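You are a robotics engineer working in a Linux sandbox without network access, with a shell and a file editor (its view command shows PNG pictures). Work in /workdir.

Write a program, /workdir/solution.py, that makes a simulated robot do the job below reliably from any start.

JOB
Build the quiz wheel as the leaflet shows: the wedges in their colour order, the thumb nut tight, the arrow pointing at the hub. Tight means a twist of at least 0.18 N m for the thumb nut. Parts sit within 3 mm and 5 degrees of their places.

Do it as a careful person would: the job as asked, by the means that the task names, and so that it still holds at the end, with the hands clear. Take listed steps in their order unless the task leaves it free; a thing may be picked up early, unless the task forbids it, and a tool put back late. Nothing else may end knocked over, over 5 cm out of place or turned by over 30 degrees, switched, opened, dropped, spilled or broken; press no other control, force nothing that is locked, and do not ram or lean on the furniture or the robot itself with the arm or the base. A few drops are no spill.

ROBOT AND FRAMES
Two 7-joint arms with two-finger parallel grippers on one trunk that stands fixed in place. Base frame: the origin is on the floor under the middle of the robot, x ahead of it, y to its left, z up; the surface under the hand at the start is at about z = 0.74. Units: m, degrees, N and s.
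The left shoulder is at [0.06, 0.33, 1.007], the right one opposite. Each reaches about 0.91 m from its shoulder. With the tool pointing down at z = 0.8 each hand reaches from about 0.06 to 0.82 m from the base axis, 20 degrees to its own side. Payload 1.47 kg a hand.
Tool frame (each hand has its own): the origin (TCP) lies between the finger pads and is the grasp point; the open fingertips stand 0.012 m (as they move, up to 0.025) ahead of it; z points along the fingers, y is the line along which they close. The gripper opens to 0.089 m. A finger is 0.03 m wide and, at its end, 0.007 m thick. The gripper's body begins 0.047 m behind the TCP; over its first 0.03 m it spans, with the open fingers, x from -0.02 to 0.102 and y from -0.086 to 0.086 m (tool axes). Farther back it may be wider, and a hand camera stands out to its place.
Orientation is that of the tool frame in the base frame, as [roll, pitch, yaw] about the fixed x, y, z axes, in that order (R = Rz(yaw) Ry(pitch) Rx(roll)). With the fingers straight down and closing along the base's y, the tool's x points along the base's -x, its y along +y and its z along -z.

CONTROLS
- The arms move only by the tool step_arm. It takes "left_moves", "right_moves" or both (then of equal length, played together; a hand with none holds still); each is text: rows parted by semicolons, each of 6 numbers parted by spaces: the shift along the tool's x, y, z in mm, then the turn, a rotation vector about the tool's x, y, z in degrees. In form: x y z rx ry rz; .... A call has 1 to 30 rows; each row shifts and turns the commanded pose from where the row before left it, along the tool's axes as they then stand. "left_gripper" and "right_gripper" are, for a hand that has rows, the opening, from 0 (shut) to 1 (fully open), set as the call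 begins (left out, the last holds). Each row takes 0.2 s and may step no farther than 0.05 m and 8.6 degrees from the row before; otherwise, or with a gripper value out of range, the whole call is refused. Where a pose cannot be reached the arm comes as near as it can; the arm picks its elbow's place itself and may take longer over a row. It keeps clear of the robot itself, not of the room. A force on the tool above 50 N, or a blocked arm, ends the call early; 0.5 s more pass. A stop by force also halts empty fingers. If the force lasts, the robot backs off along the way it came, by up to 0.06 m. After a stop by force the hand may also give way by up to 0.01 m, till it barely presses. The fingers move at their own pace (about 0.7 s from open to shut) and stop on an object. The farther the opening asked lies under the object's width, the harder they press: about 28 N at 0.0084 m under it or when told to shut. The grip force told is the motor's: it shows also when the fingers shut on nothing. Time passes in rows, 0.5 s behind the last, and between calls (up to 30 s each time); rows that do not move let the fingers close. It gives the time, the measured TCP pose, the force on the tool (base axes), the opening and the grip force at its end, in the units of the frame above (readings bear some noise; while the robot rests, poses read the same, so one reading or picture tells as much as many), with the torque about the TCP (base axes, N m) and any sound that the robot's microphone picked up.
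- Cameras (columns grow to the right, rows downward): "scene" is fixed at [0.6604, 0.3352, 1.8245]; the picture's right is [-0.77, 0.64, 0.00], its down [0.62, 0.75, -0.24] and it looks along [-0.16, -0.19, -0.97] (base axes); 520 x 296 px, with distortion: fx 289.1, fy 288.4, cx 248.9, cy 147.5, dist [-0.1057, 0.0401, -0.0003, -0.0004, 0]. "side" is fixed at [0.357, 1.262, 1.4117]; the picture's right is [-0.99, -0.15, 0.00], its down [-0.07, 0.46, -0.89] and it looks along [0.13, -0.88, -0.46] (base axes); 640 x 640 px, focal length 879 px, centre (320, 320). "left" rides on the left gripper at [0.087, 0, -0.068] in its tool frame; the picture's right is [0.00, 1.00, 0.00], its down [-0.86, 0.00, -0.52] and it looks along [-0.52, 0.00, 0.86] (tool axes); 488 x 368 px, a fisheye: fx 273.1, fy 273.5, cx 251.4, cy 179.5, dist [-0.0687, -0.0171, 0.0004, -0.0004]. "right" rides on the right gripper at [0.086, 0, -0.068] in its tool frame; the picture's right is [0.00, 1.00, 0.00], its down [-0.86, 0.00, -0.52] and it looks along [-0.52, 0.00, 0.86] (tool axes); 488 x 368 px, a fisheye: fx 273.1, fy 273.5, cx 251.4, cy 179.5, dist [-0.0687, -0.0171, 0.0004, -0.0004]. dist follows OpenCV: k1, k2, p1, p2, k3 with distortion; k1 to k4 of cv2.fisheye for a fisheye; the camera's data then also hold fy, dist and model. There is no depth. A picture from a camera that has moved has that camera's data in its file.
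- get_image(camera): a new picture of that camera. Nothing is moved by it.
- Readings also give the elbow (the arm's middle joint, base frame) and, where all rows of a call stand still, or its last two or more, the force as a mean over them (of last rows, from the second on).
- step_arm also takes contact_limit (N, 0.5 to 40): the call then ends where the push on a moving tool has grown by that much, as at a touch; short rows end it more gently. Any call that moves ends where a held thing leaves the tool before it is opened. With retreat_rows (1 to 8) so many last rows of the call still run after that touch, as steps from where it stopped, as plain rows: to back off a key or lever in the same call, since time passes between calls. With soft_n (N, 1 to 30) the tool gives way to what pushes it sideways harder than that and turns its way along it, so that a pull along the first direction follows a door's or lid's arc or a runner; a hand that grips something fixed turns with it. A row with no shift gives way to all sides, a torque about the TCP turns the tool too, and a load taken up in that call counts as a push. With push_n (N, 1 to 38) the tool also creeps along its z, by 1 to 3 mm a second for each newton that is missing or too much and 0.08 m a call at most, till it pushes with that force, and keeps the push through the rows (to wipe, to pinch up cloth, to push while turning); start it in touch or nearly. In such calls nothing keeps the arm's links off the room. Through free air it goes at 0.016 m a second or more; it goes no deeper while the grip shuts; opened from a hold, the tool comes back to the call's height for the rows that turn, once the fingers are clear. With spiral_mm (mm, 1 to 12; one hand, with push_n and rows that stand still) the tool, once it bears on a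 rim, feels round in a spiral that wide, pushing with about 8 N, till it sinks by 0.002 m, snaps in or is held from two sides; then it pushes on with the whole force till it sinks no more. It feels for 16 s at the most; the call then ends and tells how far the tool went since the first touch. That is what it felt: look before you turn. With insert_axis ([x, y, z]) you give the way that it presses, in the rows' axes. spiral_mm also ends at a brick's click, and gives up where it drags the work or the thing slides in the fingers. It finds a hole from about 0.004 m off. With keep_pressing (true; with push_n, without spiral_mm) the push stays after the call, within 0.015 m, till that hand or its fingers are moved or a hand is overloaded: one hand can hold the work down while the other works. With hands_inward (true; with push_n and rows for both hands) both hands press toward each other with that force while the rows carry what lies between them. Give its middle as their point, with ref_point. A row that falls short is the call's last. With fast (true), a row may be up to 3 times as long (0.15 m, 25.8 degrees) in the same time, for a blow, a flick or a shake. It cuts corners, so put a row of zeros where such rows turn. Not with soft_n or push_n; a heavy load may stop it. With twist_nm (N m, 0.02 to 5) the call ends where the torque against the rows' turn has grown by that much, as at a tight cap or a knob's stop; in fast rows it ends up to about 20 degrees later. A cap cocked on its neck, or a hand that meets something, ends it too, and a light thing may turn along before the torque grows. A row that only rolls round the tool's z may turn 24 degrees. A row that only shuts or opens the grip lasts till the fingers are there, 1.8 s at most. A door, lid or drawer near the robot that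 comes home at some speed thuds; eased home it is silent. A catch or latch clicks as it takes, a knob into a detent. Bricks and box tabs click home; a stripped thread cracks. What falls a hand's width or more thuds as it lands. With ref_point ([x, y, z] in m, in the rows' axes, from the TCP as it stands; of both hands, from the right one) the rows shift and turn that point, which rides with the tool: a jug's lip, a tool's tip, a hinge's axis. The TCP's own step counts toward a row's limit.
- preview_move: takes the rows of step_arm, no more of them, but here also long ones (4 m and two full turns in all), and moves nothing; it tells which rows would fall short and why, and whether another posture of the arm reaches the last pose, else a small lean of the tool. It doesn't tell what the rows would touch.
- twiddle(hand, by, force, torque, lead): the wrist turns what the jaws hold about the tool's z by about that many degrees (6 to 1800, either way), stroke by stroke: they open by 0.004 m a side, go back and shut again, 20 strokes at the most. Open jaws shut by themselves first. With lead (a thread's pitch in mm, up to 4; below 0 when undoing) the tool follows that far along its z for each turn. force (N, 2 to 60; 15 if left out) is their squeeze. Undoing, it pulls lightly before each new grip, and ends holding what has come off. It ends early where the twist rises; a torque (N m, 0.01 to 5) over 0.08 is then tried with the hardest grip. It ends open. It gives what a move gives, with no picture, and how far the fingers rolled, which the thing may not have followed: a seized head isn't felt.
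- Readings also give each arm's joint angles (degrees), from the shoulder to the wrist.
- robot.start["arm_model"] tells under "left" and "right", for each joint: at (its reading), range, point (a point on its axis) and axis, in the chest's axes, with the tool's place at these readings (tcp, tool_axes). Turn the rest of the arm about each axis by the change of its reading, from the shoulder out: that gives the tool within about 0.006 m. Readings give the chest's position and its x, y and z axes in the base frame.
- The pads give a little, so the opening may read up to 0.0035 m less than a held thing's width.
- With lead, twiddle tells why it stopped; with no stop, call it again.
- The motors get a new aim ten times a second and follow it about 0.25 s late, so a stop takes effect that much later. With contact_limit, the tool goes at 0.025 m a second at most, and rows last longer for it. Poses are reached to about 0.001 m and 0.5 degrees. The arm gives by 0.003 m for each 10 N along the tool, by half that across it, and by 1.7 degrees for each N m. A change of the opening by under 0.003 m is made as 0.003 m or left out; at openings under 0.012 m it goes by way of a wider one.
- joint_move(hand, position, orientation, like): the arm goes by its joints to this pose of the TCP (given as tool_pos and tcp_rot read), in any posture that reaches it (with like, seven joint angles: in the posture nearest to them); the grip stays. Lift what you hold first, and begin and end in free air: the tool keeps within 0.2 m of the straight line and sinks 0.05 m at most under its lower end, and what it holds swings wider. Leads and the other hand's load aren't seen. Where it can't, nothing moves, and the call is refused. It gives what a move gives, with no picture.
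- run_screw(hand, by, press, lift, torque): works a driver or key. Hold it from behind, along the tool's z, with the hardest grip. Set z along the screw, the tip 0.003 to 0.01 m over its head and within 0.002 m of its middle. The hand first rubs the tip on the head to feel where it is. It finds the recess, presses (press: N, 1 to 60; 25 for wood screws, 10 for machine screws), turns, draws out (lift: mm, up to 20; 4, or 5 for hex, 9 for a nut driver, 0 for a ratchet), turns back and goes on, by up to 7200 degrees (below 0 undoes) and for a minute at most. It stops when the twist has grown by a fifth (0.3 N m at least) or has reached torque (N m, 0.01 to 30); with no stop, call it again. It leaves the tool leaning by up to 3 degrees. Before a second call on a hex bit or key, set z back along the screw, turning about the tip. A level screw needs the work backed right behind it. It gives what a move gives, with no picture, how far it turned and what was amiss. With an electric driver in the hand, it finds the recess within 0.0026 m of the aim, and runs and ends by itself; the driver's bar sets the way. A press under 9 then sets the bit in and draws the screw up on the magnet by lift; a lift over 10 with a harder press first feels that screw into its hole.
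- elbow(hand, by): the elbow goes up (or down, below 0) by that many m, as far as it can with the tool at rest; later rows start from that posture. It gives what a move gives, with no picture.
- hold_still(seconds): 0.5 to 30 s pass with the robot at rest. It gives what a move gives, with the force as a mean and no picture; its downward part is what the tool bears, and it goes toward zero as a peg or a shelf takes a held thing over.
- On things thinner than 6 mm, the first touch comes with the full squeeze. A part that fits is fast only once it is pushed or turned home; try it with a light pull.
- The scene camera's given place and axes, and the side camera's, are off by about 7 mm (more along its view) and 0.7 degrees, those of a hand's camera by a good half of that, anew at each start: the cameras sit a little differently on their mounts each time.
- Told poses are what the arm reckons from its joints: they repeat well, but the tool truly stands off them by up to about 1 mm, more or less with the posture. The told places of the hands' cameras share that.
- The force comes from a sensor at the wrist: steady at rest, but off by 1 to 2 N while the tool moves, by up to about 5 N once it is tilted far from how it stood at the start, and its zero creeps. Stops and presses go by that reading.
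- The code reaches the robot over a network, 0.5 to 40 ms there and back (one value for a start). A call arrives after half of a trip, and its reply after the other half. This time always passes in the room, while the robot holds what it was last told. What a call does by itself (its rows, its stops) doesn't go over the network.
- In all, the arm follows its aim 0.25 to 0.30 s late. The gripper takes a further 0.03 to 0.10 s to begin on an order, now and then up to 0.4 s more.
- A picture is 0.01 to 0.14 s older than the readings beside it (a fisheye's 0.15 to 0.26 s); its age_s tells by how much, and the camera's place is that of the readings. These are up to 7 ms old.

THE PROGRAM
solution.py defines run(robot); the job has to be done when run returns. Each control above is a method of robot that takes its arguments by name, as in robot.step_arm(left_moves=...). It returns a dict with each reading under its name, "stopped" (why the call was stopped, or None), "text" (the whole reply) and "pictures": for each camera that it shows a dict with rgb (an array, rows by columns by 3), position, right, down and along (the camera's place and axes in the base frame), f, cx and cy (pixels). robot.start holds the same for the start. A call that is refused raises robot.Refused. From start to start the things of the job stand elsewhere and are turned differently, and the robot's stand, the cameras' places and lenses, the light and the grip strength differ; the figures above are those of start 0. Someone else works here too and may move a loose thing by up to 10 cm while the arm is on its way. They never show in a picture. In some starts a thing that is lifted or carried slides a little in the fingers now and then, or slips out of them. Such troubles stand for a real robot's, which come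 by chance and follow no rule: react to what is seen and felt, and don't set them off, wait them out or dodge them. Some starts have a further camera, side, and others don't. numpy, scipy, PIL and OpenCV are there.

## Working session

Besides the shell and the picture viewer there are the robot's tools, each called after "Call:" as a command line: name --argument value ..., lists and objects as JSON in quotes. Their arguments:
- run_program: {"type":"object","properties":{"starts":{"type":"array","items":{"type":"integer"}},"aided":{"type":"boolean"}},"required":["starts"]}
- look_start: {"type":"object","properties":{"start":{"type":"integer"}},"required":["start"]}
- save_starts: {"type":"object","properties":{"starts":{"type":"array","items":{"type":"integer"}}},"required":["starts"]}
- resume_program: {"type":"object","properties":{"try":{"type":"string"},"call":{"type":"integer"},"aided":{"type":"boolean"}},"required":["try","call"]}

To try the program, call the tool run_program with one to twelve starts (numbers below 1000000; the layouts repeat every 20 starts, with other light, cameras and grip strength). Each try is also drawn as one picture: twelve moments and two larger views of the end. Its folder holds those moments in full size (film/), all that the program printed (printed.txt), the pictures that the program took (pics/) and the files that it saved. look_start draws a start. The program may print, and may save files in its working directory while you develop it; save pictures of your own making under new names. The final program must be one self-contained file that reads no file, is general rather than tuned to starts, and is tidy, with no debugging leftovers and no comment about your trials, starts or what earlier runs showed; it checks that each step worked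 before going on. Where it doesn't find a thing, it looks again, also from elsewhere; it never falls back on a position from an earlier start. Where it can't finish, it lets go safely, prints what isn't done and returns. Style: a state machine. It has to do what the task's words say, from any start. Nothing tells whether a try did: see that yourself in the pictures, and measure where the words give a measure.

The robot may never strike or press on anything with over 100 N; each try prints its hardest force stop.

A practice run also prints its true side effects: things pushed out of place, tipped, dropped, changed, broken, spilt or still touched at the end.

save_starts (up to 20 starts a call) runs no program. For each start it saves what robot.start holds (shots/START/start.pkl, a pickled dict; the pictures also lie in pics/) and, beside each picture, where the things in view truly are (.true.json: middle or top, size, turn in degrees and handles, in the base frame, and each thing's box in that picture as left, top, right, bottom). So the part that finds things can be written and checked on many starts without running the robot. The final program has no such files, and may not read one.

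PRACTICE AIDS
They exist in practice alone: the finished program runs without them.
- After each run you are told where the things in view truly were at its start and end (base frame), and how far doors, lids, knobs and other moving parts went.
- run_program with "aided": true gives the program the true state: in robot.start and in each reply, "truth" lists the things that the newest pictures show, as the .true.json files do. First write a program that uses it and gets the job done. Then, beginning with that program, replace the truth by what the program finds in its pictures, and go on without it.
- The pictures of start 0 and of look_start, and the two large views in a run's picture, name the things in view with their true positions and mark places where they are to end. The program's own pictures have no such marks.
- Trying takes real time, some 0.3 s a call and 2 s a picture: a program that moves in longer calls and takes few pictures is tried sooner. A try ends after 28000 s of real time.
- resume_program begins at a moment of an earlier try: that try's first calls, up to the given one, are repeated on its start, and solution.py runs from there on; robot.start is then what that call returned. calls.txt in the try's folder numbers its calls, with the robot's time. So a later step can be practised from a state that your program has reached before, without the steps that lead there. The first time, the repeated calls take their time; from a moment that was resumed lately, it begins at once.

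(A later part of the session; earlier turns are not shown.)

```bash
cd /workdir && cat src/d_fit.py src/e_parts.py src/f_find.py
```

```text
# ---------------------------------------------------------------- fitting shapes to pictures

# Hue, the hue's half width, and the saturations between which a colour fades in.
COLOURS = {"red": (358, 13, 0.35, 0.6), "yellow": (47, 8, 0.6, 0.8), "green": (130, 35, 0.25, 0.5),
           "blue": (224, 22, 0.3, 0.55), "wood": (36, 14, 0.1, 0.25),
           "reddish": (6, 24, 0.35, 0.6), "yellowish": (42, 15, 0.6, 0.8),
           "faint red": (358, 16, 0.2, 0.35), "faint yellow": (47, 11, 0.3, 0.45),
           "faint green": (130, 35, 0.15, 0.3), "faint blue": (224, 22, 0.2, 0.35)}


def ramp(value, low, high):
    return np.clip((value - low) / (high - low), 0, 1)


def colour_score(rgb, name):
    """From 0 to 1, how well each pixel shows the named colour."""
    hsv = cv2.cvtColor(cv2.GaussianBlur(rgb, (0, 0), 0.6), cv2.COLOR_RGB2HSV)
    hue, saturation, value = np.moveaxis(hsv, -1, 0)
    if name == "black":
        score = ramp(value, 85, 55) * ramp(saturation * value, 28, 16)
    elif name == "pale":
        score = ramp(value, 35, 60) * ramp(saturation, 0.28, 0.16)
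    elif name == "steel":
        score = np.maximum(ramp(value, 140, 110), ramp(saturation, 0.28, 0.16))
    elif name == "orange":
        score = (ramp(saturation * (1 - hue / 60), 0.33, 0.42) * ramp(hue, 9, 14)
                 * ramp(value, 15, 35))
    else:
        middle, spread, low, high = COLOURS[name]
        score = (ramp(np.abs(wrap(hue - middle)), spread + 3, spread - 3)
                 * ramp(saturation, low, high) * ramp(value, 15, 35))
    return score.astype(np.float32)


class Shape:
    """A part as prisms. Its colour helps to tell its edges from others: by "outline" only
    those against the background count, by "top" those of its top faces, by "all" both.
    The edges show so far inside the true ones as trim tells."""

    def __init__(self, prisms, colour, edges, caps=(), trim=0.0):
        self.prisms, self.colour, self.edges, self.caps, self.trim = prisms, colour, edges, caps, trim
        self.solids = [prism for prism in prisms if not prism.hole] + list(caps)
        self.cloud = np.vstack([part for solid in self.solids
                                for part in (solid.corners, solid.points[~solid.upright])])

    @property
    def members(self):
        return [(self, Pose())]

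    def using(self, edges, trim=0.0, colour=None):
        return Shape(self.prisms, colour or self.colour, edges, self.caps, trim)

    def entry(self, pose, eye, points):
        back = pose.inverse()
        return np.min([solid.entry(back(eye), back(points)) for solid in self.solids], 0)

    def corners(self, pose):
        return pose(np.vstack([solid.corners for solid in self.solids]))

    def contour(self, pose, view, others=()):
        """Visible edge points in the shape's own frame, with their pixels and outward normals."""
        eye = pose.inverse()(view.pose.p)
        found = []
        for prism in self.prisms:
            ahead = (prism.normals @ eye - prism.offsets)[prism.faces]
            facing = ahead > 0
            outline = facing.sum(1) == 1
            sight = np.linalg.norm(prism.points - eye, axis=1)
            side_pixels = view.focal[0] * prism.height * ahead[:, 0] / sight ** 2
            rim = prism.on_top & facing[:, 1]
            if prism.hole:
                keep = rim
            elif self.edges == "outline":
                keep = outline
            else:
                keep = rim & ((side_pixels < 0.4) | (side_pixels > 4))
                if self.edges == "all":
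                    keep |= outline & ~rim & (side_pixels > 0.4) | outline & prism.upright
            points, tangents = prism.points[keep], prism.tangents[keep]
            across = unit(np.cross(tangents, points - eye))
            side = np.where(outline[:, None], prism.bulge, prism.normals[prism.faces[:, 0]])
            if prism.hole:
                side = -prism.normals[prism.faces[:, 0]]
            across *= np.where((across * side[keep]).sum(1) < 0, -1, 1)[:, None]
            free = np.ones(len(points), bool)
            for solid in self.solids:
                if solid is not prism and not prism.hole:
                    limit = np.inf if self.edges == "outline" else 0.995
                    for shift in (-0.0012, 0.0012):
                        free &= solid.entry(eye, points + shift * across) >= limit
            found.append(np.c_[points - self.trim * across, tangents, across][free])
        found = np.vstack(found)
        world = pose(found[:, :3])
        if len(found):
            free = view.sees(world)
            for shape, where in others:
                blends = self.edges == "outline" and shape.colour == self.colour
                free &= shape.entry(where, view.pose.p, world) >= (np.inf if blends else 0.995)
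            found, world = found[free], world[free]
        pixels = view.project(world)
        tangent = view.project(world + 1e-4 * found[:, 3:6] @ pose.R.T) - pixels
        across = view.project(world + 1e-4 * found[:, 6:9] @ pose.R.T) - pixels
        normals = unit(tangent[:, ::-1] * [1, -1])
        normals *= np.sign((normals * across).sum(1))[:, None]
        return found[:, :3], pixels, normals


class Group:
    """Shapes at fixed places in one frame, to be fitted as a whole."""

    def __init__(self, members):
        self.members = members


def find_edges(view, shape, pixels, normals, reach):
    """Offset of the likeliest edge along each normal, in pixels, and how clear it is."""
    steps = np.arange(-reach - 3, reach + 3.1, 0.5)
    lines = pixels[:, None] + steps[None, :, None] * normals[:, None]
    aside = normals[:, None, ::-1] * [1, -1]
    profile = sum(view.sample("rgb", lines + k * aside) for k in (-1, 0, 1)) / 3
    slope = ndimage.gaussian_filter1d(profile, 1.4, axis=1, order=1) * 2
    level = ndimage.gaussian_filter1d(profile.max(2), 3, axis=1)
    strength = np.linalg.norm(slope, axis=2) * np.sqrt(120 / (level + 20))
    colour = view.sample(shape.colour, lines)
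    inside, outside = colour[:, 2:-10], colour[:, 10:-2]
    if shape.edges == "outline":
        gate = np.maximum(inside, colour[:, :-12]) * (1 - np.minimum(outside, colour[:, 12:]))
    else:
        gate = np.maximum(inside, 0.6 * (shape.edges == "all")) * (1 - 0.5 * outside)
    middle, before, after = strength[:, 6:-6], strength[:, 5:-7], strength[:, 7:-5]
    clearness = (middle >= before) * (middle > after) * gate * np.sqrt(middle)
    best = np.argmax(clearness * np.exp(-0.5 * (steps[6:-6] / reach) ** 2), 1)
    pick = np.arange(len(pixels)), best
    bend = np.minimum(before[pick] - 2 * middle[pick] + after[pick], -1e-6)
    offset = steps[6:-6][best] + np.clip(0.25 * (before[pick] - after[pick]) / bend, -0.25, 0.25)
    return offset, ramp(clearness[pick], 0.7, 2.0)


class Fit:
    """A fitted pose, and the share of the shape's visible edges that the pictures bear out."""

    def __init__(self, pose, support, count):
        self.pose, self.support, self.count = pose, support, count


def match_edges(shape, pose, views, reach, others):
    matches, members = [], shape.members
    for view, (member, place) in itertools.product(views, members):
        around = [(other, pose @ where) for other, where in members if where is not place]
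        points, pixels, normals = member.contour(pose @ place, view, around + list(others))
        if len(points):
            offset, weight = find_edges(view, member, pixels, normals, reach)
            matches.append((view, place(points), pixels + offset[:, None] * normals, normals, weight))
    return matches


def solve(residuals, weights, start, prior, spread, scale):
    """Robust Gauss-Newton steps on residuals(x), with x drawn toward prior by spread."""
    x = np.array(start, float)
    base = residuals(x)
    jacobian = np.stack([(residuals(x + 1e-6 * e) - base) / 1e-6 for e in np.eye(len(x))], 1)
    stiffness = 1 / np.asarray(spread, float) ** 2
    step = np.zeros(len(x))
    for _ in range(5):
        w = weights / (1 + ((base + jacobian @ step) / scale) ** 2) ** 2 / max(scale, 1) ** 2
        step = -np.linalg.solve(jacobian.T @ (w[:, None] * jacobian) + np.diag(stiffness),
                                jacobian.T @ (w * base) + stiffness * (x - prior))
    return x + step


def fit_shape(shape, guess, views, spread, reaches=(8, 5, 3, 2, 2), others=(), axes=np.eye(3)):
    """Move a shape from guess till its edges meet those in the views. spread holds how far
    it may be off: metres along the three axes, then degrees about them."""
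    spread = np.r_[spread[:3], np.radians(spread[3:]), 0.15]
    x = np.zeros(7)

    def placed(v):
        return guess.nudged(np.r_[axes @ v[:3], axes @ v[3:6]])

    for reach in reaches:
        matches = match_edges(shape, placed(x), views, reach, others)
        if not matches:
            return Fit(guess, 0.0, 0)

        def residuals(v):
            pose = placed(v)
            return np.concatenate([((view.project(pose(points)) - seen) * normals).sum(1) + v[6]
                                   for view, points, seen, normals, _ in matches])

        weights = np.concatenate([match[4] for match in matches])
        x = solve(residuals, weights, x, np.zeros(7), spread, reach / 2)
    near = weights * ramp(np.abs(residuals(x)), 1.4, 0.7)
    return Fit(placed(x), near.mean(), len(near))


def track(shape, guesses, view, spread, others=(), axes=np.eye(3)):
    """Fit a shape close to the first guess; where that fit is poor, try wide around them all."""
    near = fit_shape(shape, guesses[0], [view], spread, (5, 3, 2, 2), others, axes)
    if near.support > 0.9:
        return near
    fits = [fit_shape(shape, guess, [view], 2.5 * np.array(spread), (18, 13, 9, 6, 4, 3, 2, 2), others, axes)
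            for guess in guesses]
    far = max(fits, key=lambda fit: fit.support * (fit.count > 45))
    return far if far.count > 45 and far.support > max(0.7, near.support + 0.08) else near


def calibrate(camera, views, shape, guess):
    """Find the camera's mount error together with the pose of a level shape that stands
    still in all the views, at a known height. Gives that pose and its support."""
    spread = np.r_[[0.004] * 3, [0.008] * 3, 0.02, 0.02, 0.00001, 0.2, 0.2]
    x = np.r_[camera.error, np.zeros(5)]

    def placed(v):
        return guess.nudged(np.r_[v[6:9], 0, 0, v[9]])

    def residuals(v):
        mount, pose = Pose().nudged(v[:6]), placed(v)
        return np.concatenate([
            ((view.project(pose(points), view.told @ mount) - seen) * normals).sum(1) + v[10]
            for view, points, seen, normals, _ in matches])

    for reach in (14, 10, 7, 5, 3, 2, 2):
        matches = match_edges(shape, placed(x), views, reach, ())
        weights = np.concatenate([match[4] for match in matches])
        x = solve(residuals, weights, x, np.zeros(len(x)), spread, reach / 2)
        camera.error = x[:6]
    return placed(x), (weights * ramp(np.abs(residuals(x)), 1.4, 0.7)).mean()


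# ---------------------------------------------------------------- the parts

def ring(radius, bore, height, colour, edges):
    """A ring whose origin is the middle of its underside."""
    return Shape([Prism(circle(radius, 40), 0, height), Prism(circle(bore, 20), 0, height, hole=True)],
                 colour, edges)


def wedge_outline():
    inner, outer, gap, half = 0.021, 0.095, 0.00038, np.radians(22.5)
    arc = np.linspace(-1, 1, 9) * (half - np.arcsin(gap / outer))
    y = inner * np.tan(half) - gap / np.cos(half)
    outline = np.vstack([[inner, -y], outer * np.c_[np.cos(arc), np.sin(arc)], [inner, y]])
    return outline - [KNOB_RADIUS, 0]


WEDGE_ORDER = ("green", "red", "yellow", "blue") * 2    # anticlockwise, from the arrow's left

BASE_HEIGHT = 0.022
SHOULDER_HEIGHT, STUD_HEIGHT = 0.0425, 0.0615           # of the axle, above the base
SOCKET_DISTANCE, SOCKET_DEPTH = 0.122, 0.017
BOARD_HEIGHT = 0.012
COLLAR_HEIGHT, DISC_HEIGHT, NUT_HEIGHT = 0.012, 0.009, 0.016
DISH_FLOOR, DISH_RIM, HUB_HEIGHT = 0.005, 0.012, 0.030
KNOB_RADIUS = 0.0495                                    # from the axle to a seated wedge's knob
WEDGE_HEIGHT, KNOB_HEIGHT = 0.010, 0.026
HEAD_BOTTOM, ARROW_HEIGHT = 0.0623, 0.074

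# The base's origin is at the axle's foot, with x toward the socket.
BASE_OUTLINE = rectangle(-0.115, 0.145, -0.085, 0.085)
BASE = Shape([Prism(BASE_OUTLINE, -BASE_HEIGHT, 0, step=0.004),
              Prism(rectangle(-0.006, 0.006, -0.006, 0.006) + [SOCKET_DISTANCE, 0], -0.01, 0,
                    hole=True)],
             "wood", "top", caps=[Prism(circle(0.007, 12), 0, STUD_HEIGHT)])
# The parts board's origin is the middle of its top; its pegs and holder stand along -x.
BOARD_OUTLINE = rectangle(-0.150, 0.150, -0.152, 0.152)
BOARD = Shape([Prism(BOARD_OUTLINE, -BOARD_HEIGHT, 0, step=0.006)], "wood", "top")
PEGS = Shape([Prism(circle(0.003, 8) + [-0.118, y], 0, 0.006) for y in (0.110, 0.040, -0.030)],
             "wood", "top")
HOLDER_PLACE = Pose([-0.118, -0.115, 0.024])
HOLDER = Shape([Prism(rectangle(-0.014, 0.014, -0.014, 0.014), -0.024, 0),
                Prism(rectangle(-0.0063, 0.0063, -0.0063, 0.0063), -0.02, 0, hole=True)], "wood", "top")
# The leaflet's origin is the middle of its lower edge, with x up its face.
LEAFLET = Shape([Prism(rectangle(0, 0.32, -0.3, 0.3), -0.1, 0, step=0.02)], None, None)
COLLAR = ring(0.015, 0.0073, COLLAR_HEIGHT, "pale", "top")
DISC = ring(0.0229, 0.0046, DISC_HEIGHT, "steel", "top")
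NUT = Shape([Prism(circle(0.0156, 40), 0.004, NUT_HEIGHT),
             Prism(circle(0.004, 16), 0, NUT_HEIGHT, hole=True)], "orange", "all")
DISH = Shape([Prism(circle(0.0998, 120), 0, DISH_RIM, step=0.005)], "black", "outline",
             caps=[Prism(circle(0.020, 20), 0, HUB_HEIGHT)])
# A wedge's origin is under its knob, with x toward its rim.
WEDGES = {colour: Shape([Prism(wedge_outline(), 0, WEDGE_HEIGHT, step=0.0025)], colour, "outline",
                        caps=[Prism(circle(0.0068, 12), WEDGE_HEIGHT, KNOB_HEIGHT)])
          for colour in WEDGE_ORDER}
WEDGE_OVER = Pose(WEDGE_HEIGHT * Z, turn(X, 180))       # turned over within its own outline
# The arrow's origin is the foot of its post, with x toward its point.
HEAD_OUTLINE = np.array([[-7, -13.6], [6.5, -13.6], [41.4, 0], [6.5, 13.6], [-7, 13.6]]) / 1000
ARROW = Shape([Prism(rectangle(-0.006, 0.006, -0.006, 0.006), 0, HEAD_BOTTOM),
               Prism(HEAD_OUTLINE, HEAD_BOTTOM, ARROW_HEIGHT)], "orange", "outline")


def wedge(number):
    return WEDGES[WEDGE_ORDER[number]]


def laid_wedge(number):
    """A wedge as it shows in the dish, where even a colour paled by glare tells it from the rest."""
    return wedge(number).using("top", colour=f"faint {WEDGE_ORDER[number]}")


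# ---------------------------------------------------------------- finding the parts

NEAREST = 0.17      # nothing of the job lies nearer to the robot than this x


def balance_colours(view):
    """Set the camera's colour gains so that the table reads grey."""
    brightest, darkest = view.raw.max(2), view.raw.min(2)
    pale = view.raw[(brightest > 70) & (brightest < 250) & (darkest > 0.75 * brightest)]
    if len(pale) > 1000:
        view.camera.gain = 1 / np.median(pale / pale.mean(1, keepdims=True), 0)
        view.maps.clear()


def level(shift, height, yaw):
    """The spread for fitting something that lies level."""
    return [shift, shift, height, 0.01, 0.01, yaw]


def loose(shift, degrees):
    """The spread for fitting something that may lean."""
    return [shift] * 3 + [degrees] * 3


def best_apart(fits, apart, count):
    """The likely fits that rest on so many edge points, best first, one to a place."""
    kept = []
    for fit in sorted(fits, key=lambda fit: -fit.support):
        if (fit.support > 0.5 and fit.count > count
                and all(flat_distance(fit.pose.p, other.pose.p) > apart for other in kept)):
            kept.append(fit)
    return kept


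def match_outline(view, colour, outline, height, yaws, least, hidden=0.0):
    """Level poses at which an outline has the colour just inside it and none just outside,
    leaving out what lies within the hidden radius."""
    cell = (view.pose.p[2] - height) / 90
    steps = np.arange(-120, 120) * cell
    points = view.on_plane(view.centre, height) + steps[None, :, None] * X + steps[:, None, None] * Y
    coarse = points[::4, ::4]
    seen = view.sees(coarse.reshape(-1, 3)).reshape(coarse.shape[:2])
    chart = (view.sample(colour, view.project(points)) - 0.5) * np.kron(seen, np.ones((4, 4)))
    size = np.linalg.norm(outline, axis=1).max()
    half, scores = int(size / cell) + 5, []
    shown = np.hypot(*np.mgrid[-half:half + 1, -half:half + 1]) * cell >= hidden
    for yaw in yaws:
        mask = np.zeros((2 * half + 1,) * 2, np.uint8)
        corners = outline @ turn(Z, yaw)[:2, :2].T / cell + half
        cv2.fillPoly(mask, [np.round(corners * 16).astype(np.int32)], 1, shift=4)
        inside = shown & (mask > 0) & (ndimage.distance_transform_edt(mask) < 3.5)
        outside = shown & (mask == 0) & (ndimage.distance_transform_edt(1 - mask) < 3.5)
        stencil = inside / inside.sum() - outside / outside.sum()
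        scores.append(cv2.filter2D(chart, -1, stencil, borderType=cv2.BORDER_CONSTANT))
    best, score, found = np.argmax(scores, 0), np.max(scores, 0), []
    while len(found) < 5 and score.max() > least:
        peak = np.unravel_index(np.argmax(score), score.shape)
        found.append(Pose(points[peak], turn(Z, yaws[best[peak]])))
        score[flat_distance(points, points[peak]) < 0.5 * size] = -1
    return found


def hole_contrast(view, spot, radius):
    """How much a spot on a level wooden face differs from the wood around it."""
    spots = spot + np.c_[np.vstack([[0, 0], circle(radius, 8)]), np.zeros(9)]
    colours = view.sample("rgb", view.project(spots))
    around = np.median(colours[1:], 0)
    return view.sees(spots[:1])[0] * np.abs(colours[0] / (around + 1) - 1).max()


def find_base(view, table, shape):
    """The base's pose, with the socket telling its ends apart; None if it is not in view.
    The shape is that of the base alone, or of the base with the dish that covers it."""
    middle, covered = BASE_OUTLINE.mean(0), len(shape.members) > 1
    fits = []
    for guess in match_outline(view, "wood", BASE_OUTLINE - middle, table + BASE_HEIGHT,
                               range(-90, 90, 4), 0.45 - 0.1 * covered, 0.118 * covered):
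        for half_turn in (0, 180):
            pose = guess @ Pose(R=turn(Z, half_turn)) @ Pose(-np.r_[middle, 0])
            fit = fit_shape(shape, pose, [view], level(0.01, 0.01, 5))
            socket = hole_contrast(view, fit.pose(SOCKET_DISTANCE * X), 0.014)
            if socket > 0.3 and fit.support > 0.7:
                fits.append(fit)
    return next((fit.pose for fit in best_apart(fits, 0.1, 110)), None)


def find_board(views, table):
    """The parts board's pose, with the arrow's holder telling its corners apart; or None."""
    best, best_score = None, 0.5
    for guess in match_outline(views[0], "wood", BOARD_OUTLINE, table + BOARD_HEIGHT,
                               range(-45, 45, 3), 0.3):
        for quarter in range(0, 360, 90):
            fit = fit_shape(BOARD, guess @ Pose(R=turn(Z, quarter)), views, level(0.01, 0.001, 4))
            holder = fit_shape(HOLDER, fit.pose @ HOLDER_PLACE, views, level(0.002, 0.001, 2), (3, 2))
            hole = np.mean([hole_contrast(view, holder.pose.p, 0.011) for view in views])
            if fit.support > 0.5 and holder.support + hole > best_score:
                best, best_score = fit.pose, holder.support + hole
    return best


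def find_dish(views, table):
    fits = [fit_shape(DISH, guess.shifted(-DISH_RIM * Z), views, [0.01, 0.01, 0.015, 4, 4, 0.01])
            for height in (0.02, 0.05)
            for guess in match_outline(views[0], "black", circle(0.1), table + height, [0], 0.5)]
    return best_apart(fits, 0.05, 100)


def leanings(*spreads):
    """Rotations that lean a thing by so many degrees, in so many directions each."""
    return [turn(along(360 * k / count), lean) for lean, count in spreads for k in range(count)]


def shows_face(views, shape, pose):
    """Whether a wedge's upper side bears the knob and the sign; its back is plain."""
    grid = np.mgrid[-0.026:0.045:0.002, -0.036:0.036:0.002, 0.005:0.006].reshape(3, -1).T
    side = pose(grid[shape.prisms[0].depth(grid) > 0.0035] + 0.005 * Z)
    colours = unit(np.vstack([view.sample("rgb", view.project(side[view.sees(side)])) for view in views]))
    return not len(colours) or np.mean(np.linalg.norm(colours - np.median(colours, 0), axis=1) > 0.12) > 0.06


def find_wedges(views, table, shape):
    """Wedges of one colour, level or leaning, either side up. One may lie on another."""
    fits = []
    for height in (0.013, 0.05):
        for guess in match_outline(views[0], shape.colour, wedge_outline(), table + height,
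                                   range(0, 360, 10), 0.4):
            for axes in leanings((0, 1), (35, 6)):
                if any(fit.support > 0.85 and flat_distance(fit.pose.p, guess.p) < 0.02 for fit in fits):
                    break
                fits.append(fit_shape(shape, Pose(guess.p - 0.007 * Z, axes @ guess.R), views,
                                      loose(0.01, 10), (10, 7, 5, 3, 2, 2)))
    fits = sorted(best_apart(fits, 0.035, 90), key=lambda fit: fit.pose.p[2])
    for k, fit in enumerate(fits):
        pose = fit.pose if shows_face(views, shape, fit.pose) else fit.pose @ WEDGE_OVER
        below = [(shape, lower.pose) for lower in fits[:k]]
        fits[k] = fit_shape(shape, pose, views, loose(0.005, 10), (5, 3, 2, 2), below)
    return best_apart(fits, 0.035, 90)


def blobs(view, mask, table, least, most):
    """The pixels of each patch in the mask that would cover between least and most m^2."""
    _, labels, stats, centres = cv2.connectedComponentsWithStats(mask.astype(np.uint8))
    pixel_size = np.linalg.norm(view.on_plane(centres[1:], table + 0.02) - view.pose.p,
                                axis=1) / view.focal[0]
    areas = stats[1:, cv2.CC_STAT_AREA] * pixel_size ** 2
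    return [np.argwhere(labels == 1 + index)[:, ::-1]
            for index in np.flatnonzero((areas > least) & (areas < most))]


def pair_blobs(views, found, table, miss):
    """Blobs of two views whose middles lie on rays that meet just above the table."""
    eyes = np.array([view.pose.p for view in views])
    rays = [[view.rays(blob.mean(0)) for blob in some] for view, some in zip(views, found)]
    for (first, a), (second, b) in itertools.product(*map(zip, found, rays)):
        lengths = np.linalg.lstsq(np.c_[a, -b], eyes[1] - eyes[0], rcond=None)[0]
        ends = eyes + lengths[:, None] * [a, b]
        if np.linalg.norm(ends[0] - ends[1]) < miss and -0.01 < ends[0, 2] - table < 0.1 and ends[0, 0] > NEAREST:
            yield ends.mean(0), (first, second)


def find_bores(view, table, shape):
    """Dark spots of about the size of a ring's bore, with the ring's colour around them."""
    radius = shape.prisms[1].offsets[0]
    rgb = cv2.GaussianBlur(view.map("rgb"), (0, 0), 0.7)
    light = rgb.min(2) if shape.colour == "pale" else rgb.max(2)
    size = int(1.2 * radius * view.focal[0] / (view.pose.p[2] - table - 0.04)) + 2
    face = cv2.morphologyEx(light, cv2.MORPH_CLOSE,
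                            cv2.getStructuringElement(cv2.MORPH_ELLIPSE, (2 * size + 1,) * 2))
    found = []
    for share in (0.66, 0.5, 0.8):
        for blob in blobs(view, (light < share * face) & (face > 45), table, 0.5 * radius ** 2, 5.7 * radius ** 2):
            spread = np.linalg.cholesky(np.cov(blob.T, bias=True) + 0.3 * np.eye(2))
            around = blob.mean(0) + circle(2.8, 16) @ spread.T
            if (view.sample(shape.colour, around).mean() > 0.6 and np.linalg.cond(spread) < 3.5
                    and all(np.linalg.norm(blob.mean(0) - other.mean(0)) > 2 for other in found)):
                found.append(blob)
    return found


def find_rings(views, table, shape):
    """Rings, level or leaning, found by their bores."""
    leans, fits = leanings((0, 1), (25, 6), (48, 10)), []

    def faces_cameras(pose):
        return all(angle_between(pose.R[:, 2], view.pose.p - pose.p) < 72 for view in views)

    for top, _ in pair_blobs(views, [find_bores(view, table, shape) for view in views], table, 0.003):
        guesses = [Pose(top - axes[:, 2] * shape.prisms[1].height, axes) for axes in leans]
        for guess in filter(faces_cameras, guesses):
            fits.append(fit_shape(shape, guess, views, loose(0.004, 15), (5, 3, 2, 2)))
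            if fits[-1].support > 0.93:
                break
    return best_apart([fit for fit in fits if faces_cameras(fit.pose)], 0.015, 50)


def find_arrow(views, table, others=()):
    """The arrow in any attitude, found by comparing its silhouette with the orange patches."""
    found = []
    for view in views:
        mask = view.map("orange") > 0.5
        for shape, pose in others:
            if shape.colour == "orange":
                hull = cv2.convexHull(view.project(shape.corners(pose)).astype(np.int32))
                mask &= cv2.fillConvexPoly(np.zeros(mask.shape, np.uint8), hull, 1) == 0
        found.append(blobs(view, mask, table, 0.0005, 0.004))
    grid = np.mgrid[-0.006:0.042:0.006, -0.012:0.013:0.006, 0.003:0.074:0.008].reshape(3, -1).T
    body = grid[np.max([solid.depth(grid) for solid in ARROW.solids], 0) > -0.0005]
    middle = body.mean(0)
    attitudes = Rotation.random(2500, random_state=0).as_matrix()
    guesses = [pose @ Pose(-0.022 * Z, turn(Z, yaw))
               for shape, pose in others if shape is HOLDER for yaw in range(0, 360, 90)]
    for centre, patches in pair_blobs(views, found, table, 0.015):
        cost = np.zeros(len(attitudes))
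        for view, patch in zip(views, patches):
            shadow = view.project(centre + (body - middle) @ attitudes.transpose(0, 2, 1))
            shadow += patch.mean(0) - shadow.mean(1, keepdims=True)
            cost += cKDTree(patch).query(shadow)[0].mean(1)
            for pixel in patch[::len(patch) // 30 + 1]:
                cost += np.linalg.norm(shadow - pixel, axis=2).min(1) / 30
        guesses += [Pose(centre - axes @ middle, axes) for axes in attitudes[np.argsort(cost)[:10]]]
    fits = [fit_shape(ARROW, guess, views, loose(0.03, 25), (12, 9, 6, 4, 3, 2, 2), others)
            for guess in guesses]
    return best_apart(fits, 0.1, 80)
```

```bash
cd /workdir && cat src/g_plan.py src/h_bench.py src/j_job.py
```

```text
# ---------------------------------------------------------------- choosing a grip

@functools.lru_cache(maxsize=None)
def hand_shape(width, opening):
    """The room that a hand sweeps as its fingers close from opening to width."""
    inner, outer, tip = width / 2, opening / 2, finger_tip(width)
    fingers = [(0.012, 0.007, 0.0, 0.003), (0.015, 0.008, 0.003, 0.019), (0.017, 0.016, 0.019, 0.048)]
    prisms = [Prism(rectangle(-x, x, *sorted((side * inner, side * (outer + thick)))),
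                    tip - back, tip - front, step=0.005)
              for x, thick, front, back in fingers for side in (-1, 1)]
    body = [(rectangle(-0.020, 0.020, -outer - 0.04, outer + 0.04), -0.077, tip - 0.048),
            (rectangle(0.020, 0.108, -0.025, 0.025), -0.16, -0.047),
            (rectangle(-0.048, 0.048, -0.06, 0.06), -0.25, -0.077)]
    return Shape(prisms + [Prism(*block, step=0.015) for block in body], None, None)


def clearance(shape, pose, other, other_pose):
    """Roughly the least distance between two shapes; negative where they overlap."""
    least = 0.03
    for a, b, relation in ((shape, other, other_pose.inverse() @ pose),
                           (other, shape, pose.inverse() @ other_pose)):
        points = relation(a.cloud)
        for solid in b.solids:
            low, high = solid.corners.min(0) - 0.03, solid.corners.max(0) + 0.03
            near = points[((points > low) & (points < high)).all(1)]
            if len(near):
                least = min(least, -solid.depth(near).max())
    return least


def crowding(hand, tool, obstacles, margin=0.0):
    """A cost for how near the hand comes to the obstacles; inf if it would touch one. The
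    leaflet's place is only roughly known, so its room is costly rather than barred."""
    cost = 0.0
    for shape, pose in obstacles:
        gap = clearance(hand, tool, shape, pose) - margin
        if shape is LEAFLET:
            cost += 200 * max(0, 0.005 - gap)
        elif gap < 0.0004:
            return np.inf
        else:
            cost += 1.5 * ramp(gap, 0.005, 0.0) ** 2
    return cost


def strain(arm, tool):
    """A cost for leaning the hand, and for turning it near the last joint's limit."""
    return (angle_between(tool.R[:, 2], -Z) / 30) ** 2 + (arm.roll(tool) / 130) ** 4


def cheapest(options, further_cost, patience=30):
    """The best of (cost, option) pairs and its cost, after adding a cost that is slow to find.
    The search ends after so many options that are possible at all."""
    best, least = None, np.inf
    for cost, option in sorted(options, key=lambda pair: pair[0]):
        if cost >= least or patience == 0:
            break
        total = cost + further_cost(option)
        patience -= total < np.inf
        if total < least:
            best, least = option, total
    return best, least


class Grip:
    """A way to take a part: the fingertips' pose in the part's frame, and the widths. The
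    hand may sink on from there till the fingertips rest on the part, and the closing pads
    may twist the part about its z. in_hand is its pose in the tool frame after that. Its kind
    tells what it is good for: "placing" the part, "passing" it to the other hand or "moving" it."""

    def __init__(self, tips, width, slack, cost, kind="placing", sink=0.0, twist=0):
        self.tool = tips @ Pose(-finger_tip(width) * Z)
        self.in_hand = (self.tool @ Pose(sink * Z)).inverse() @ Pose(R=turn(Z, twist))
        self.width, self.opening, self.kind, self.sink = width, width + 2 * slack, kind, sink
        self.cost = cost + (0.007 - slack) * 200

    @property
    def hand(self):
        return hand_shape(self.width, self.opening)

    def fouls(self, shape):
        """Whether the hand would meet the part itself anywhere but at the pads."""
        return any(clearance(hand_shape(width, self.opening), self.tool, shape, Pose()) < least
                   for width, least in ((self.width + 0.003, -0.001), (self.opening, 0.0012)))


def round_grips(width, heights, lean=0):
    """Grips across something round, with the fingertips near the first height if they can."""
    grips = []
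    for yaw, pitch, height, slack in itertools.product(
            range(0, 360, 15), range(-lean, lean + 1, 12), heights, (0.007, 0.0035)):
        aside = 0.005 * np.sign(pitch) * along(yaw)
        lift = 0.008 * np.sin(np.radians(abs(pitch)))
        grips.append(Grip(Pose(aside + (height + lift) * Z, hand_axes(yaw, pitch)), width, slack,
                          (pitch / 18) ** 2 + 0.5 * (pitch != 0) + 600 * abs(height - heights[0])))
    return grips


def knob_grips():
    """Grips on a wedge's knob, best upright and with the camera over the wedge."""
    return [Grip(Pose((WEDGE_HEIGHT + 0.0025 + abs(pitch) / 4500) * Z, hand_axes(yaw, pitch)), 0.013, slack,
                 (yaw / 75) ** 4 + abs(pitch) / 3, sink=0.0025)
            for yaw in range(-120, 121, 10) for pitch in (0, -15, 15) for slack in (0.007, 0.0035)]


def end_grips():
    """Grips on the nose and the rim of a wedge that lies on its knob, which leave that free."""
    nose, rim = wedge_outline()[:, 0].min(), wedge_outline()[:, 0].max()
    return [Grip(Pose([(nose + rim) / 2, 0, depth], turn(X, pitch) @ turn(Z, flip)) @ Pose(aside * X),
                 rim - nose, slack, (pitch / 20) ** 2 + (0.008 - depth) * 500 + abs(aside) * 200, "passing")
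            for pitch, flip, depth, aside, slack in itertools.product(
                (-55, -40, -25, -10, 10, 25, 40, 55), (-90, 90), (0.008, 0.006, 0.0045, 0.003),
                (0, -0.006, 0.006), (0.007, 0.0035))]


def head_grips():
    """Grips on the two parallel flanks of the arrow's head."""
    middle = np.array([-0.001, 0, HEAD_BOTTOM + 0.006])
    return [Grip(Pose(middle, hand_axes(yaw, pitch)) @ Pose(0.012 * Z), 0.028, slack, (pitch / 40) ** 2)
            for yaw in (0, 180) for pitch in range(-40, 41, 10) for slack in (0.007, 0.0035)]


def post_grips():
    """Grips across the arrow's post, which leave the head free for the other hand."""
    grips = []
    for side, roll, pitch, flip, height, depth, slack in itertools.product(
            range(0, 360, 90), (-20, -10, 0, 10, 20), range(-45, 31, 15), (0, 180),
            (0.005, 0.012, 0.021, 0.030), (0.006, 0.003, 0.0005), (0.007, 0.0035)):
        axes = turn(Z, side + roll) @ turn(Y, 90 - pitch) @ turn(Z, flip)
        cost = (roll / 16) ** 2 + (pitch / 40) ** 2 + abs(height - 0.021) * 40 + (0.006 - depth) * 400
        grips.append(Grip(Pose(height * Z, axes) @ Pose(depth * Z), 0.012, slack, cost, "passing", twist=roll))
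    return grips


def moving_grips():
    """Grips on the two faces of the arrow's point, or on its foot and head, good only for
    moving it out of a tight spot."""
    pinches = [([x, 0, HEAD_BOTTOM + 0.006], 0.012, 5 + x * 50) for x in (0.023, 0.028)]
    pinches.append(([0, 0, ARROW_HEIGHT / 2], ARROW_HEIGHT, 6))
    return [Grip(Pose(middle, turn(Z, side) @ turn(X, 90) @ turn(Z, flip)) @ Pose(depth * Z),
                 width, slack, cost - depth * 200, "moving")
            for (middle, width, cost), side, flip, depth, slack in itertools.product(
                pinches, range(0, 360, 15), (0, 180), (0.006, 0.002), (0.007, 0.0035))]


# ---------------------------------------------------------------- what is on the table

class Part:
    """A kind of part: its shape, its finder, the support that a close look has to give it,
    and the ways to grip it."""

    def __init__(self, name, shape, find, sure, grips):
        self.name, self.shape, self.find, self.sure, self.grips = name, shape, find, sure, grips
        self.is_wedge = shape in WEDGES.values()
        if self.is_wedge:       # its flanks take on the tint of its neighbours in the dish
            tinted = {"red": "reddish", "yellow": "yellowish"}
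            self.as_held = shape.using("outline", colour=tinted.get(shape.colour))
        else:                   # the rings' edges are bevelled
            self.as_held = shape.using("all", trim=0.0004 * (shape in (COLLAR, DISC, NUT)))


class Held:
    """The part in a hand, with its pose in the tool frame and the pose it was taken from."""

    def __init__(self, part, grip, origin):
        self.part, self.grip, self.pose, self.origin = part, grip, grip.in_hand, origin

    def fingers(self, tool):
        """The hand, as something that hides the part from the other hand's camera."""
        return [(hand_shape(self.grip.width, self.grip.width), tool)]


class Bench:
    """What is known about the table. Each arm keeps its own pose of the base, as the two
    reckon their places a little differently; assembled parts are kept relative to it."""

    SLAB = Shape([Prism(rectangle(-1, 1, -1, 1), -0.3, 0, step=9)], None, None)

    def __init__(self):
        self.table, self.middle, self.board = 0.74, None, None
        self.bases = {}     # arm: the base's pose
        self.loose = {}     # part: the poses in which such parts lie about
        self.fallen = {}    # part: the spot over which it left the fingers
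        self.built = {}     # part: its place on the base
        self.wheel = {}     # number in the colour order: that wedge's place on the base

    def move_base(self, arm, pose):
        move = (pose @ self.bases[arm].inverse()).levelled()
        move.p[2] = 0
        self.bases = {each: (move @ base).levelled() for each, base in self.bases.items()}

    def assembly(self, arm):
        placed = ([(part.shape, place) for part, place in self.built.items()]
                  + [(wedge(number), place) for number, place in self.wheel.items()])
        return [(shape, self.bases[arm] @ place) for shape, place in placed]

    def landmark(self):
        """The base, with the dish if that is on it."""
        dish = [(DISH.using("top"), place) for part, place in self.built.items() if part.shape is DISH]
        return Group([(BASE.using("all"), Pose())] + dish)

    def slot(self, number):
        """The place for a wedge: the free arc is shared among those that are still to come."""
        angle = 45 * (number + 1)
        if self.wheel:
            back = next(k for k in range(1, 9) if (number - k) % 8 in self.wheel)
            ahead = next(k for k in range(1, 9) if (number + k) % 8 in self.wheel)
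            first, last = (heading(self.wheel[k % 8](0.02 * X)) for k in (number - back, number + ahead))
            angle = first + back * (45 + wrap(last - first - 45 * (back + ahead)) / (back + ahead))
        return Pose(R=turn(Z, angle)) @ Pose([KNOB_RADIUS, 0, COLLAR_HEIGHT + DISH_FLOOR])

    def holder(self):
        return [(HOLDER, self.board @ HOLDER_PLACE)] if self.board else []

    def lying(self, skip=None):
        return [(part.shape, pose) for part, poses in self.loose.items()
                for pose in poses if pose is not skip]

    def fixtures(self):
        """The table, and the leaflet that leans back just behind the middle of the work."""
        return [(self.SLAB, Pose(self.table * Z)), (LEAFLET, Pose(self.middle + 0.17 * X, turn(Y, -59)))]

    def obstacles(self, arm):
        things = self.fixtures() + [(BASE, self.bases[arm])]
        if self.board:
            things += [(BOARD, self.board), (PEGS, self.board)] + self.holder()
        return things + self.assembly(arm)

    def grounded(self, shape, pose):
        """The pose, raised a little if it would have the part sunk in the table or the board."""
        ground = self.fixtures()[:1] + [(BOARD, self.board)] * bool(self.board)
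        for rise in np.arange(0, 0.0031, 0.0005):
            if all(clearance(shape, pose.shifted(rise * Z), *thing) > -0.0005 for thing in ground):
                return pose.shifted(rise * Z)
        return pose

    def is_built(self, arm, part, pose):
        return any(shape is part.shape and np.linalg.norm(where.p - pose.p) < 0.012
                   for shape, where in self.assembly(arm))


def catalogue(bench):
    """The parts by name."""
    def rings(shape):
        return lambda views: find_rings(views, bench.table, shape)

    def wedges(colour):
        return lambda views: find_wedges(views, bench.table, WEDGES[colour])

    def arrow(views):
        return find_arrow(views, bench.table,
                          bench.holder() + [thing for thing in bench.lying() if thing[0] is NUT])

    def dish(views):
        return find_dish(views, bench.table)

    parts = [Part("collar", COLLAR, rings(COLLAR), 0.65, round_grips(0.030, (0.002, 0.005), 48)),
             Part("dish", DISH, dish, 0.7, round_grips(0.040, (0.012,))),
             Part("disc", DISC, rings(DISC), 0.55, round_grips(0.046, (0.0016, 0.004), 36)),
             Part("nut", NUT, rings(NUT), 0.7, round_grips(0.0315, (0.005, 0.008))),
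             Part("arrow", ARROW, arrow, 0.72, head_grips() + post_grips() + moving_grips())]
    parts += [Part(f"{colour} wedge", WEDGES[colour], wedges(colour), 0.72, knob_grips() + end_grips())
              for colour in WEDGES]
    return {part.name: part for part in parts}


# ---------------------------------------------------------------- the job

class State(enum.Enum):
    SURVEY = "find the base and the parts"
    COLLAR = "put the collar on the axle"
    DISH = "put the dish on the axle"
    WEDGES = "lay the wedges in their colour order"
    DISC = "put the hub disc on"
    NUT = "start the thumb nut on its thread"
    TIGHTEN = "tighten the thumb nut"
    ARROW = "stand the arrow in its socket"
    CHECK = "check the finished wheel"
    DONE = "done"


TRIES = 9                       # for each step
MOST_STEPS = 80                 # tries included
THREAD_PITCH = 1.25             # mm
REGRIP_COST = 12
TIGHT = 0.28                    # N m
NUT_SEAT = SHOULDER_HEIGHT + DISC_HEIGHT
WEDGE_ENTRY = Pose([0.025, 0, 0.0065])      # from its place, out and up onto the dish's rim
ARROW_PLACE = Pose([SOCKET_DISTANCE, 0, -SOCKET_DEPTH], turn(Z, 180))


def on_axle(height):
    """The places of a round part on the axle, at every turn."""
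    return [Pose(height * Z, turn(Z, yaw)) for yaw in range(0, 360, 20)]


class Job(Worker):
    """The leaflet's steps. Each does its work, checks it and gives the next state."""

    def survey(self):
        bench = self.bench
        bench.bases.clear()
        for arm in (self.left, self.right):
            arm.swing_to(self.rest_pose(arm))
        for arm in (self.right, self.left):
            self.rest(self.other(arm))
            self.learn_base(arm)
            if arm is self.right:
                bench.middle = bench.bases[arm](np.r_[BASE_OUTLINE.mean(0), -BASE_HEIGHT])
            self.overlook(self.search_spots(arm.side)[0],
                          [part for part in self.parts.values() if part.is_wedge == (arm is self.left)])
            if bench.board:
                bench.middle[:2] = np.clip(bench.middle[:2], bench.board.p[:2] + [-0.04, 0.26],
                                           bench.board.p[:2] + [0.03, 0.32])
        return State.COLLAR

    def height_on_axle(self, arm, height, force):
        """How far above that height the topmost part on the axle stands, felt on both sides of the axle."""
        self.look_at_base(arm)
        return self.feel_top(arm, self.bench.bases[arm](height * Z), 0.019, force)

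    def mount(self, name, seat, height, rim):
        """Slide a part down the axle, then press on it and feel that it is at its height.
        One that leaves the fingers right over the axle may well have fallen into place."""
        bench, part = self.bench, self.parts[name]
        arm = self.fetch_for(part, on_axle(seat))
        try:
            self.join(arm, on_axle(seat), STUD_HEIGHT, rim)
            self.let_go(arm)
        except Setback:
            if self.held[arm] or flat_distance(arm.tool.p, bench.bases[arm].p) > 0.015:
                raise
        bench.built[part] = Pose(seat * Z)
        bench.fallen.pop(part, None)
        if abs(self.height_on_axle(arm, seat + height, 8)) > 0.003:
            del bench.built[part]
            bench.fallen[part] = bench.bases[arm](-BASE_HEIGHT * Z)
            raise Setback(f"the {name} is not seated")

    def collar(self):
        self.mount("collar", 0, COLLAR_HEIGHT, SHOULDER_HEIGHT)
        return State.DISH

    def dish(self):
        self.mount("dish", COLLAR_HEIGHT, HUB_HEIGHT, SHOULDER_HEIGHT)
        return State.WEDGES

    def slide_in(self, arm, slot):
        """A wedge slides in on the dish's rim, parting its neighbours, up to the hub. There it goes down."""
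        inward = -(self.bench.bases[arm] @ slot).R[:, 0]
        self.hover(arm, slot @ WEDGE_ENTRY, 0.014)
        arm.settle(self.tool_for(arm, slot @ WEDGE_ENTRY, 0.009))
        arm.feel(arm.aim.shifted(-0.0105 * Z), step=0.0012)
        arm.feel(arm.aim.shifted((WEDGE_ENTRY.p[0] + 0.003) * inward), step=0.0008)
        arm.feel(arm.aim.shifted(-0.016 * Z), step=0.0012)
        self.check_hold(arm)
        if self.held_place(arm).p[2] > slot.p[2] + 0.0025:
            raise Setback(f"the {self.held[arm].part.name} does not go into the dish")
        arm.go(arm.aim.shifted(0.0025 * Z))     # or the opening fingertips would drag it along
        self.let_go(arm, 0.035)

    def wedges(self):
        """Lay the next wedge and see that it is in its place. If it looks tilted, feel its outer end."""
        bench = self.bench
        number = next((k for k in range(len(WEDGE_ORDER)) if k not in bench.wheel), None)
        if number is None:
            return State.CHECK if self.parts["disc"] in bench.built else State.DISC
        part, slot = self.parts[f"{WEDGE_ORDER[number]} wedge"], bench.slot(number)
        arm = self.fetch_for(part, [slot @ WEDGE_ENTRY])
        self.slide_in(arm, slot)
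        bench.wheel[number] = slot
        views = [arm.look(), self.look_at_base(arm)]
        if number not in bench.wheel:
            raise Setback(f"the {part.name} is not in its place")
        place = bench.wheel.pop(number)
        flat = bench.bases[arm] @ place
        fit = fit_shape(laid_wedge(number), flat, views, [0.002, 0.002, 0.002, 4, 4, 3],
                        (5, 3, 2, 2), bench.assembly(arm))
        tilted = (part.shape.corners(fit.pose) - part.shape.corners(flat))[:, 2].max() > 0.003
        if tilted and self.feel_top(arm, flat([0.03, 0, WEDGE_HEIGHT]), 0, 3, arm.roll(views[0].tool)) > 0.001:
            bench.loose[part].insert(0, fit.pose)
            raise Setback(f"the {part.name} does not lie flat in the dish")
        bench.wheel[number] = place
        return State.WEDGES

    def disc(self):
        self.mount("disc", SHOULDER_HEIGHT, DISC_HEIGHT, STUD_HEIGHT)
        return State.NUT

    def roll_nut(self, arm, degrees, rows, **options):
        """Turn the hand about the axle, the way that tightens."""
        axis = arm.tool.inverse()(self.bench.bases[arm](STUD_HEIGHT * Z))
        stopped = arm.step([f"0 0 0 0 0 {degrees / rows:.3f}"] * rows,
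                           ref_point=(axis * [1, 1, 0]).tolist(), **options)
        arm.resync()
        return stopped

    def nut(self):
        """Set the nut on the stud and turn it under a light push, till a light pull finds it caught."""
        part = self.parts["nut"]
        arm = self.fetch_for(part, on_axle(STUD_HEIGHT))
        place = self.aim_at(arm, on_axle(STUD_HEIGHT), STUD_HEIGHT)
        for shift in (0, 0.0015, -0.0015):
            arm.settle(self.tool_for(arm, place, 0.004) @ Pose(shift * X))
            arm.feel(arm.aim.shifted(-0.01 * Z), force=3, step=0.001)
            arm.press_down(4)
            self.roll_nut(arm, 120, 15, push_n=4)
            self.check_hold(arm)
            arm.go(arm.aim.shifted(0.0012 * Z))
            if arm.feel(arm.aim.shifted(0.005 * Z), force=3.5, step=0.001):
                self.let_go(arm)
                self.bench.built[part] = Pose((STUD_HEIGHT - 0.002) * Z)
                return State.TIGHTEN
        raise Setback("the nut does not catch the thread")

    def tighten(self):
        """Run the nut down, try its twist with the hardest grip, and feel that it is at its height."""
        part, arm = self.parts["nut"], self.arm_at_base()
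        rise = self.height_on_axle(arm, NUT_SEAT + NUT_HEIGHT, 3)
        if rise < -0.004:
            del self.bench.built[part]
            return State.NUT
        spot, grip = self.bench.bases[arm](NUT_SEAT * Z + rise * Z), part.grips[0]
        tool = Pose(spot + (0.007 + finger_tip(grip.width)) * Z, hand_axes(arm.bearing(spot)))
        arm.go(arm.aim.shifted(0.006 * Z))
        arm.set_opening(grip.opening)
        arm.settle(tool.shifted(0.016 * Z))
        arm.feel(arm.aim.shifted(-0.016 * Z))
        for _ in range(3):
            if self.rig.call("twiddle", hand=arm.hand, by=1440, lead=THREAD_PITCH, torque=TIGHT):
                break
        arm.resync()
        arm.set_opening(0)
        tight = "torque" in self.roll_nut(arm, 20, 8, twist_nm=TIGHT - 0.02)
        arm.set_opening(grip.opening)
        arm.go(arm.aim.shifted(0.02 * Z))
        if not tight:
            raise Setback("the nut is not tight yet")
        if self.height_on_axle(arm, NUT_SEAT + NUT_HEIGHT, 3) > 0.003:
            raise Setback("the nut is tight before it is down on the hub disc")
        self.bench.built[part] = Pose(NUT_SEAT * Z)
        return State.ARROW

    def arrow(self):
        """The arrow goes in held by its head; one that lies is taken by its post and passed."""
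        part = self.parts["arrow"]
        arm = self.fetch_for(part, [ARROW_PLACE], REGRIP_COST)
        self.join(arm, [ARROW_PLACE], 0, 0)
        arm.press_down(15)
        self.check_hold(arm)
        self.let_go(arm)
        self.bench.built[part] = ARROW_PLACE
        return State.CHECK

    def check(self):
        """Look the finished wheel over, and go back to a step whose part is out of place."""
        part, arm = self.parts["arrow"], self.arm_at_base()
        self.look_at_base(arm)
        if len(self.bench.wheel) < len(WEDGE_ORDER):
            return State.WEDGES
        place = self.bench.bases[arm] @ ARROW_PLACE
        views = self.look_twice(arm, place(HEAD_BOTTOM * Z), NEAR, 50 * arm.side)
        others = [thing for thing in self.bench.assembly(arm) if thing[0] is not ARROW]
        fit = fit_shape(ARROW, place, views, loose(0.003, 4), others=others)
        astray = np.linalg.norm(fit.pose(HEAD_BOTTOM * Z) - place(HEAD_BOTTOM * Z))
        if fit.support < 0.6 or astray > 0.0045 or place.gap(fit.pose)[1] > 6:
            del self.bench.built[part]
            self.bench.loose[part].insert(0, fit.pose)
            return State.ARROW
        return State.DONE

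    def recover(self, setbacks):
        """Get the hands up and look at the base afresh. A part that keeps failing is laid down
        for a new grip."""
        for arm in self.held:
            arm.resync()
            arm.go(self.raised(arm, arm.aim))
        for arm, held in self.held.items():
            if held and setbacks % 3 == 0:
                self.set_down(arm)
        if len(self.bench.bases) == 2:
            arm = self.right if self.held[self.left] else self.left
            self.rest(self.other(arm))
            self.look_at_base(arm)

    def withdraw(self):
        """Lay down what the hands still hold, and take them clear of the work."""
        for arm in self.held:
            try:
                arm.resync()
                if self.held[arm]:
                    self.set_down(arm)
                self.rest(arm)
            except Setback as setback:
                print(f"The {arm.hand} hand could not withdraw: {setback}.")

    def work(self, state=State.SURVEY):
        setbacks = 0
        for _ in range(MOST_STEPS):
            if state is State.DONE or setbacks == TRIES:
                break
            try:
                if setbacks:
                    self.recover(setbacks)
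                state, setbacks = getattr(self, state.name.lower())(), 0
            except (Setback, ValueError) as setback:
                setbacks += 1
                print(f"Setback while trying to {state.value}: {setback}.")
        self.withdraw()
        undone = list(State)[list(State).index(state):-1]
        print("Not done: " + "; ".join(step.value for step in undone) if undone else "The wheel is built.")


def run(robot):
    Job(robot).work()
```

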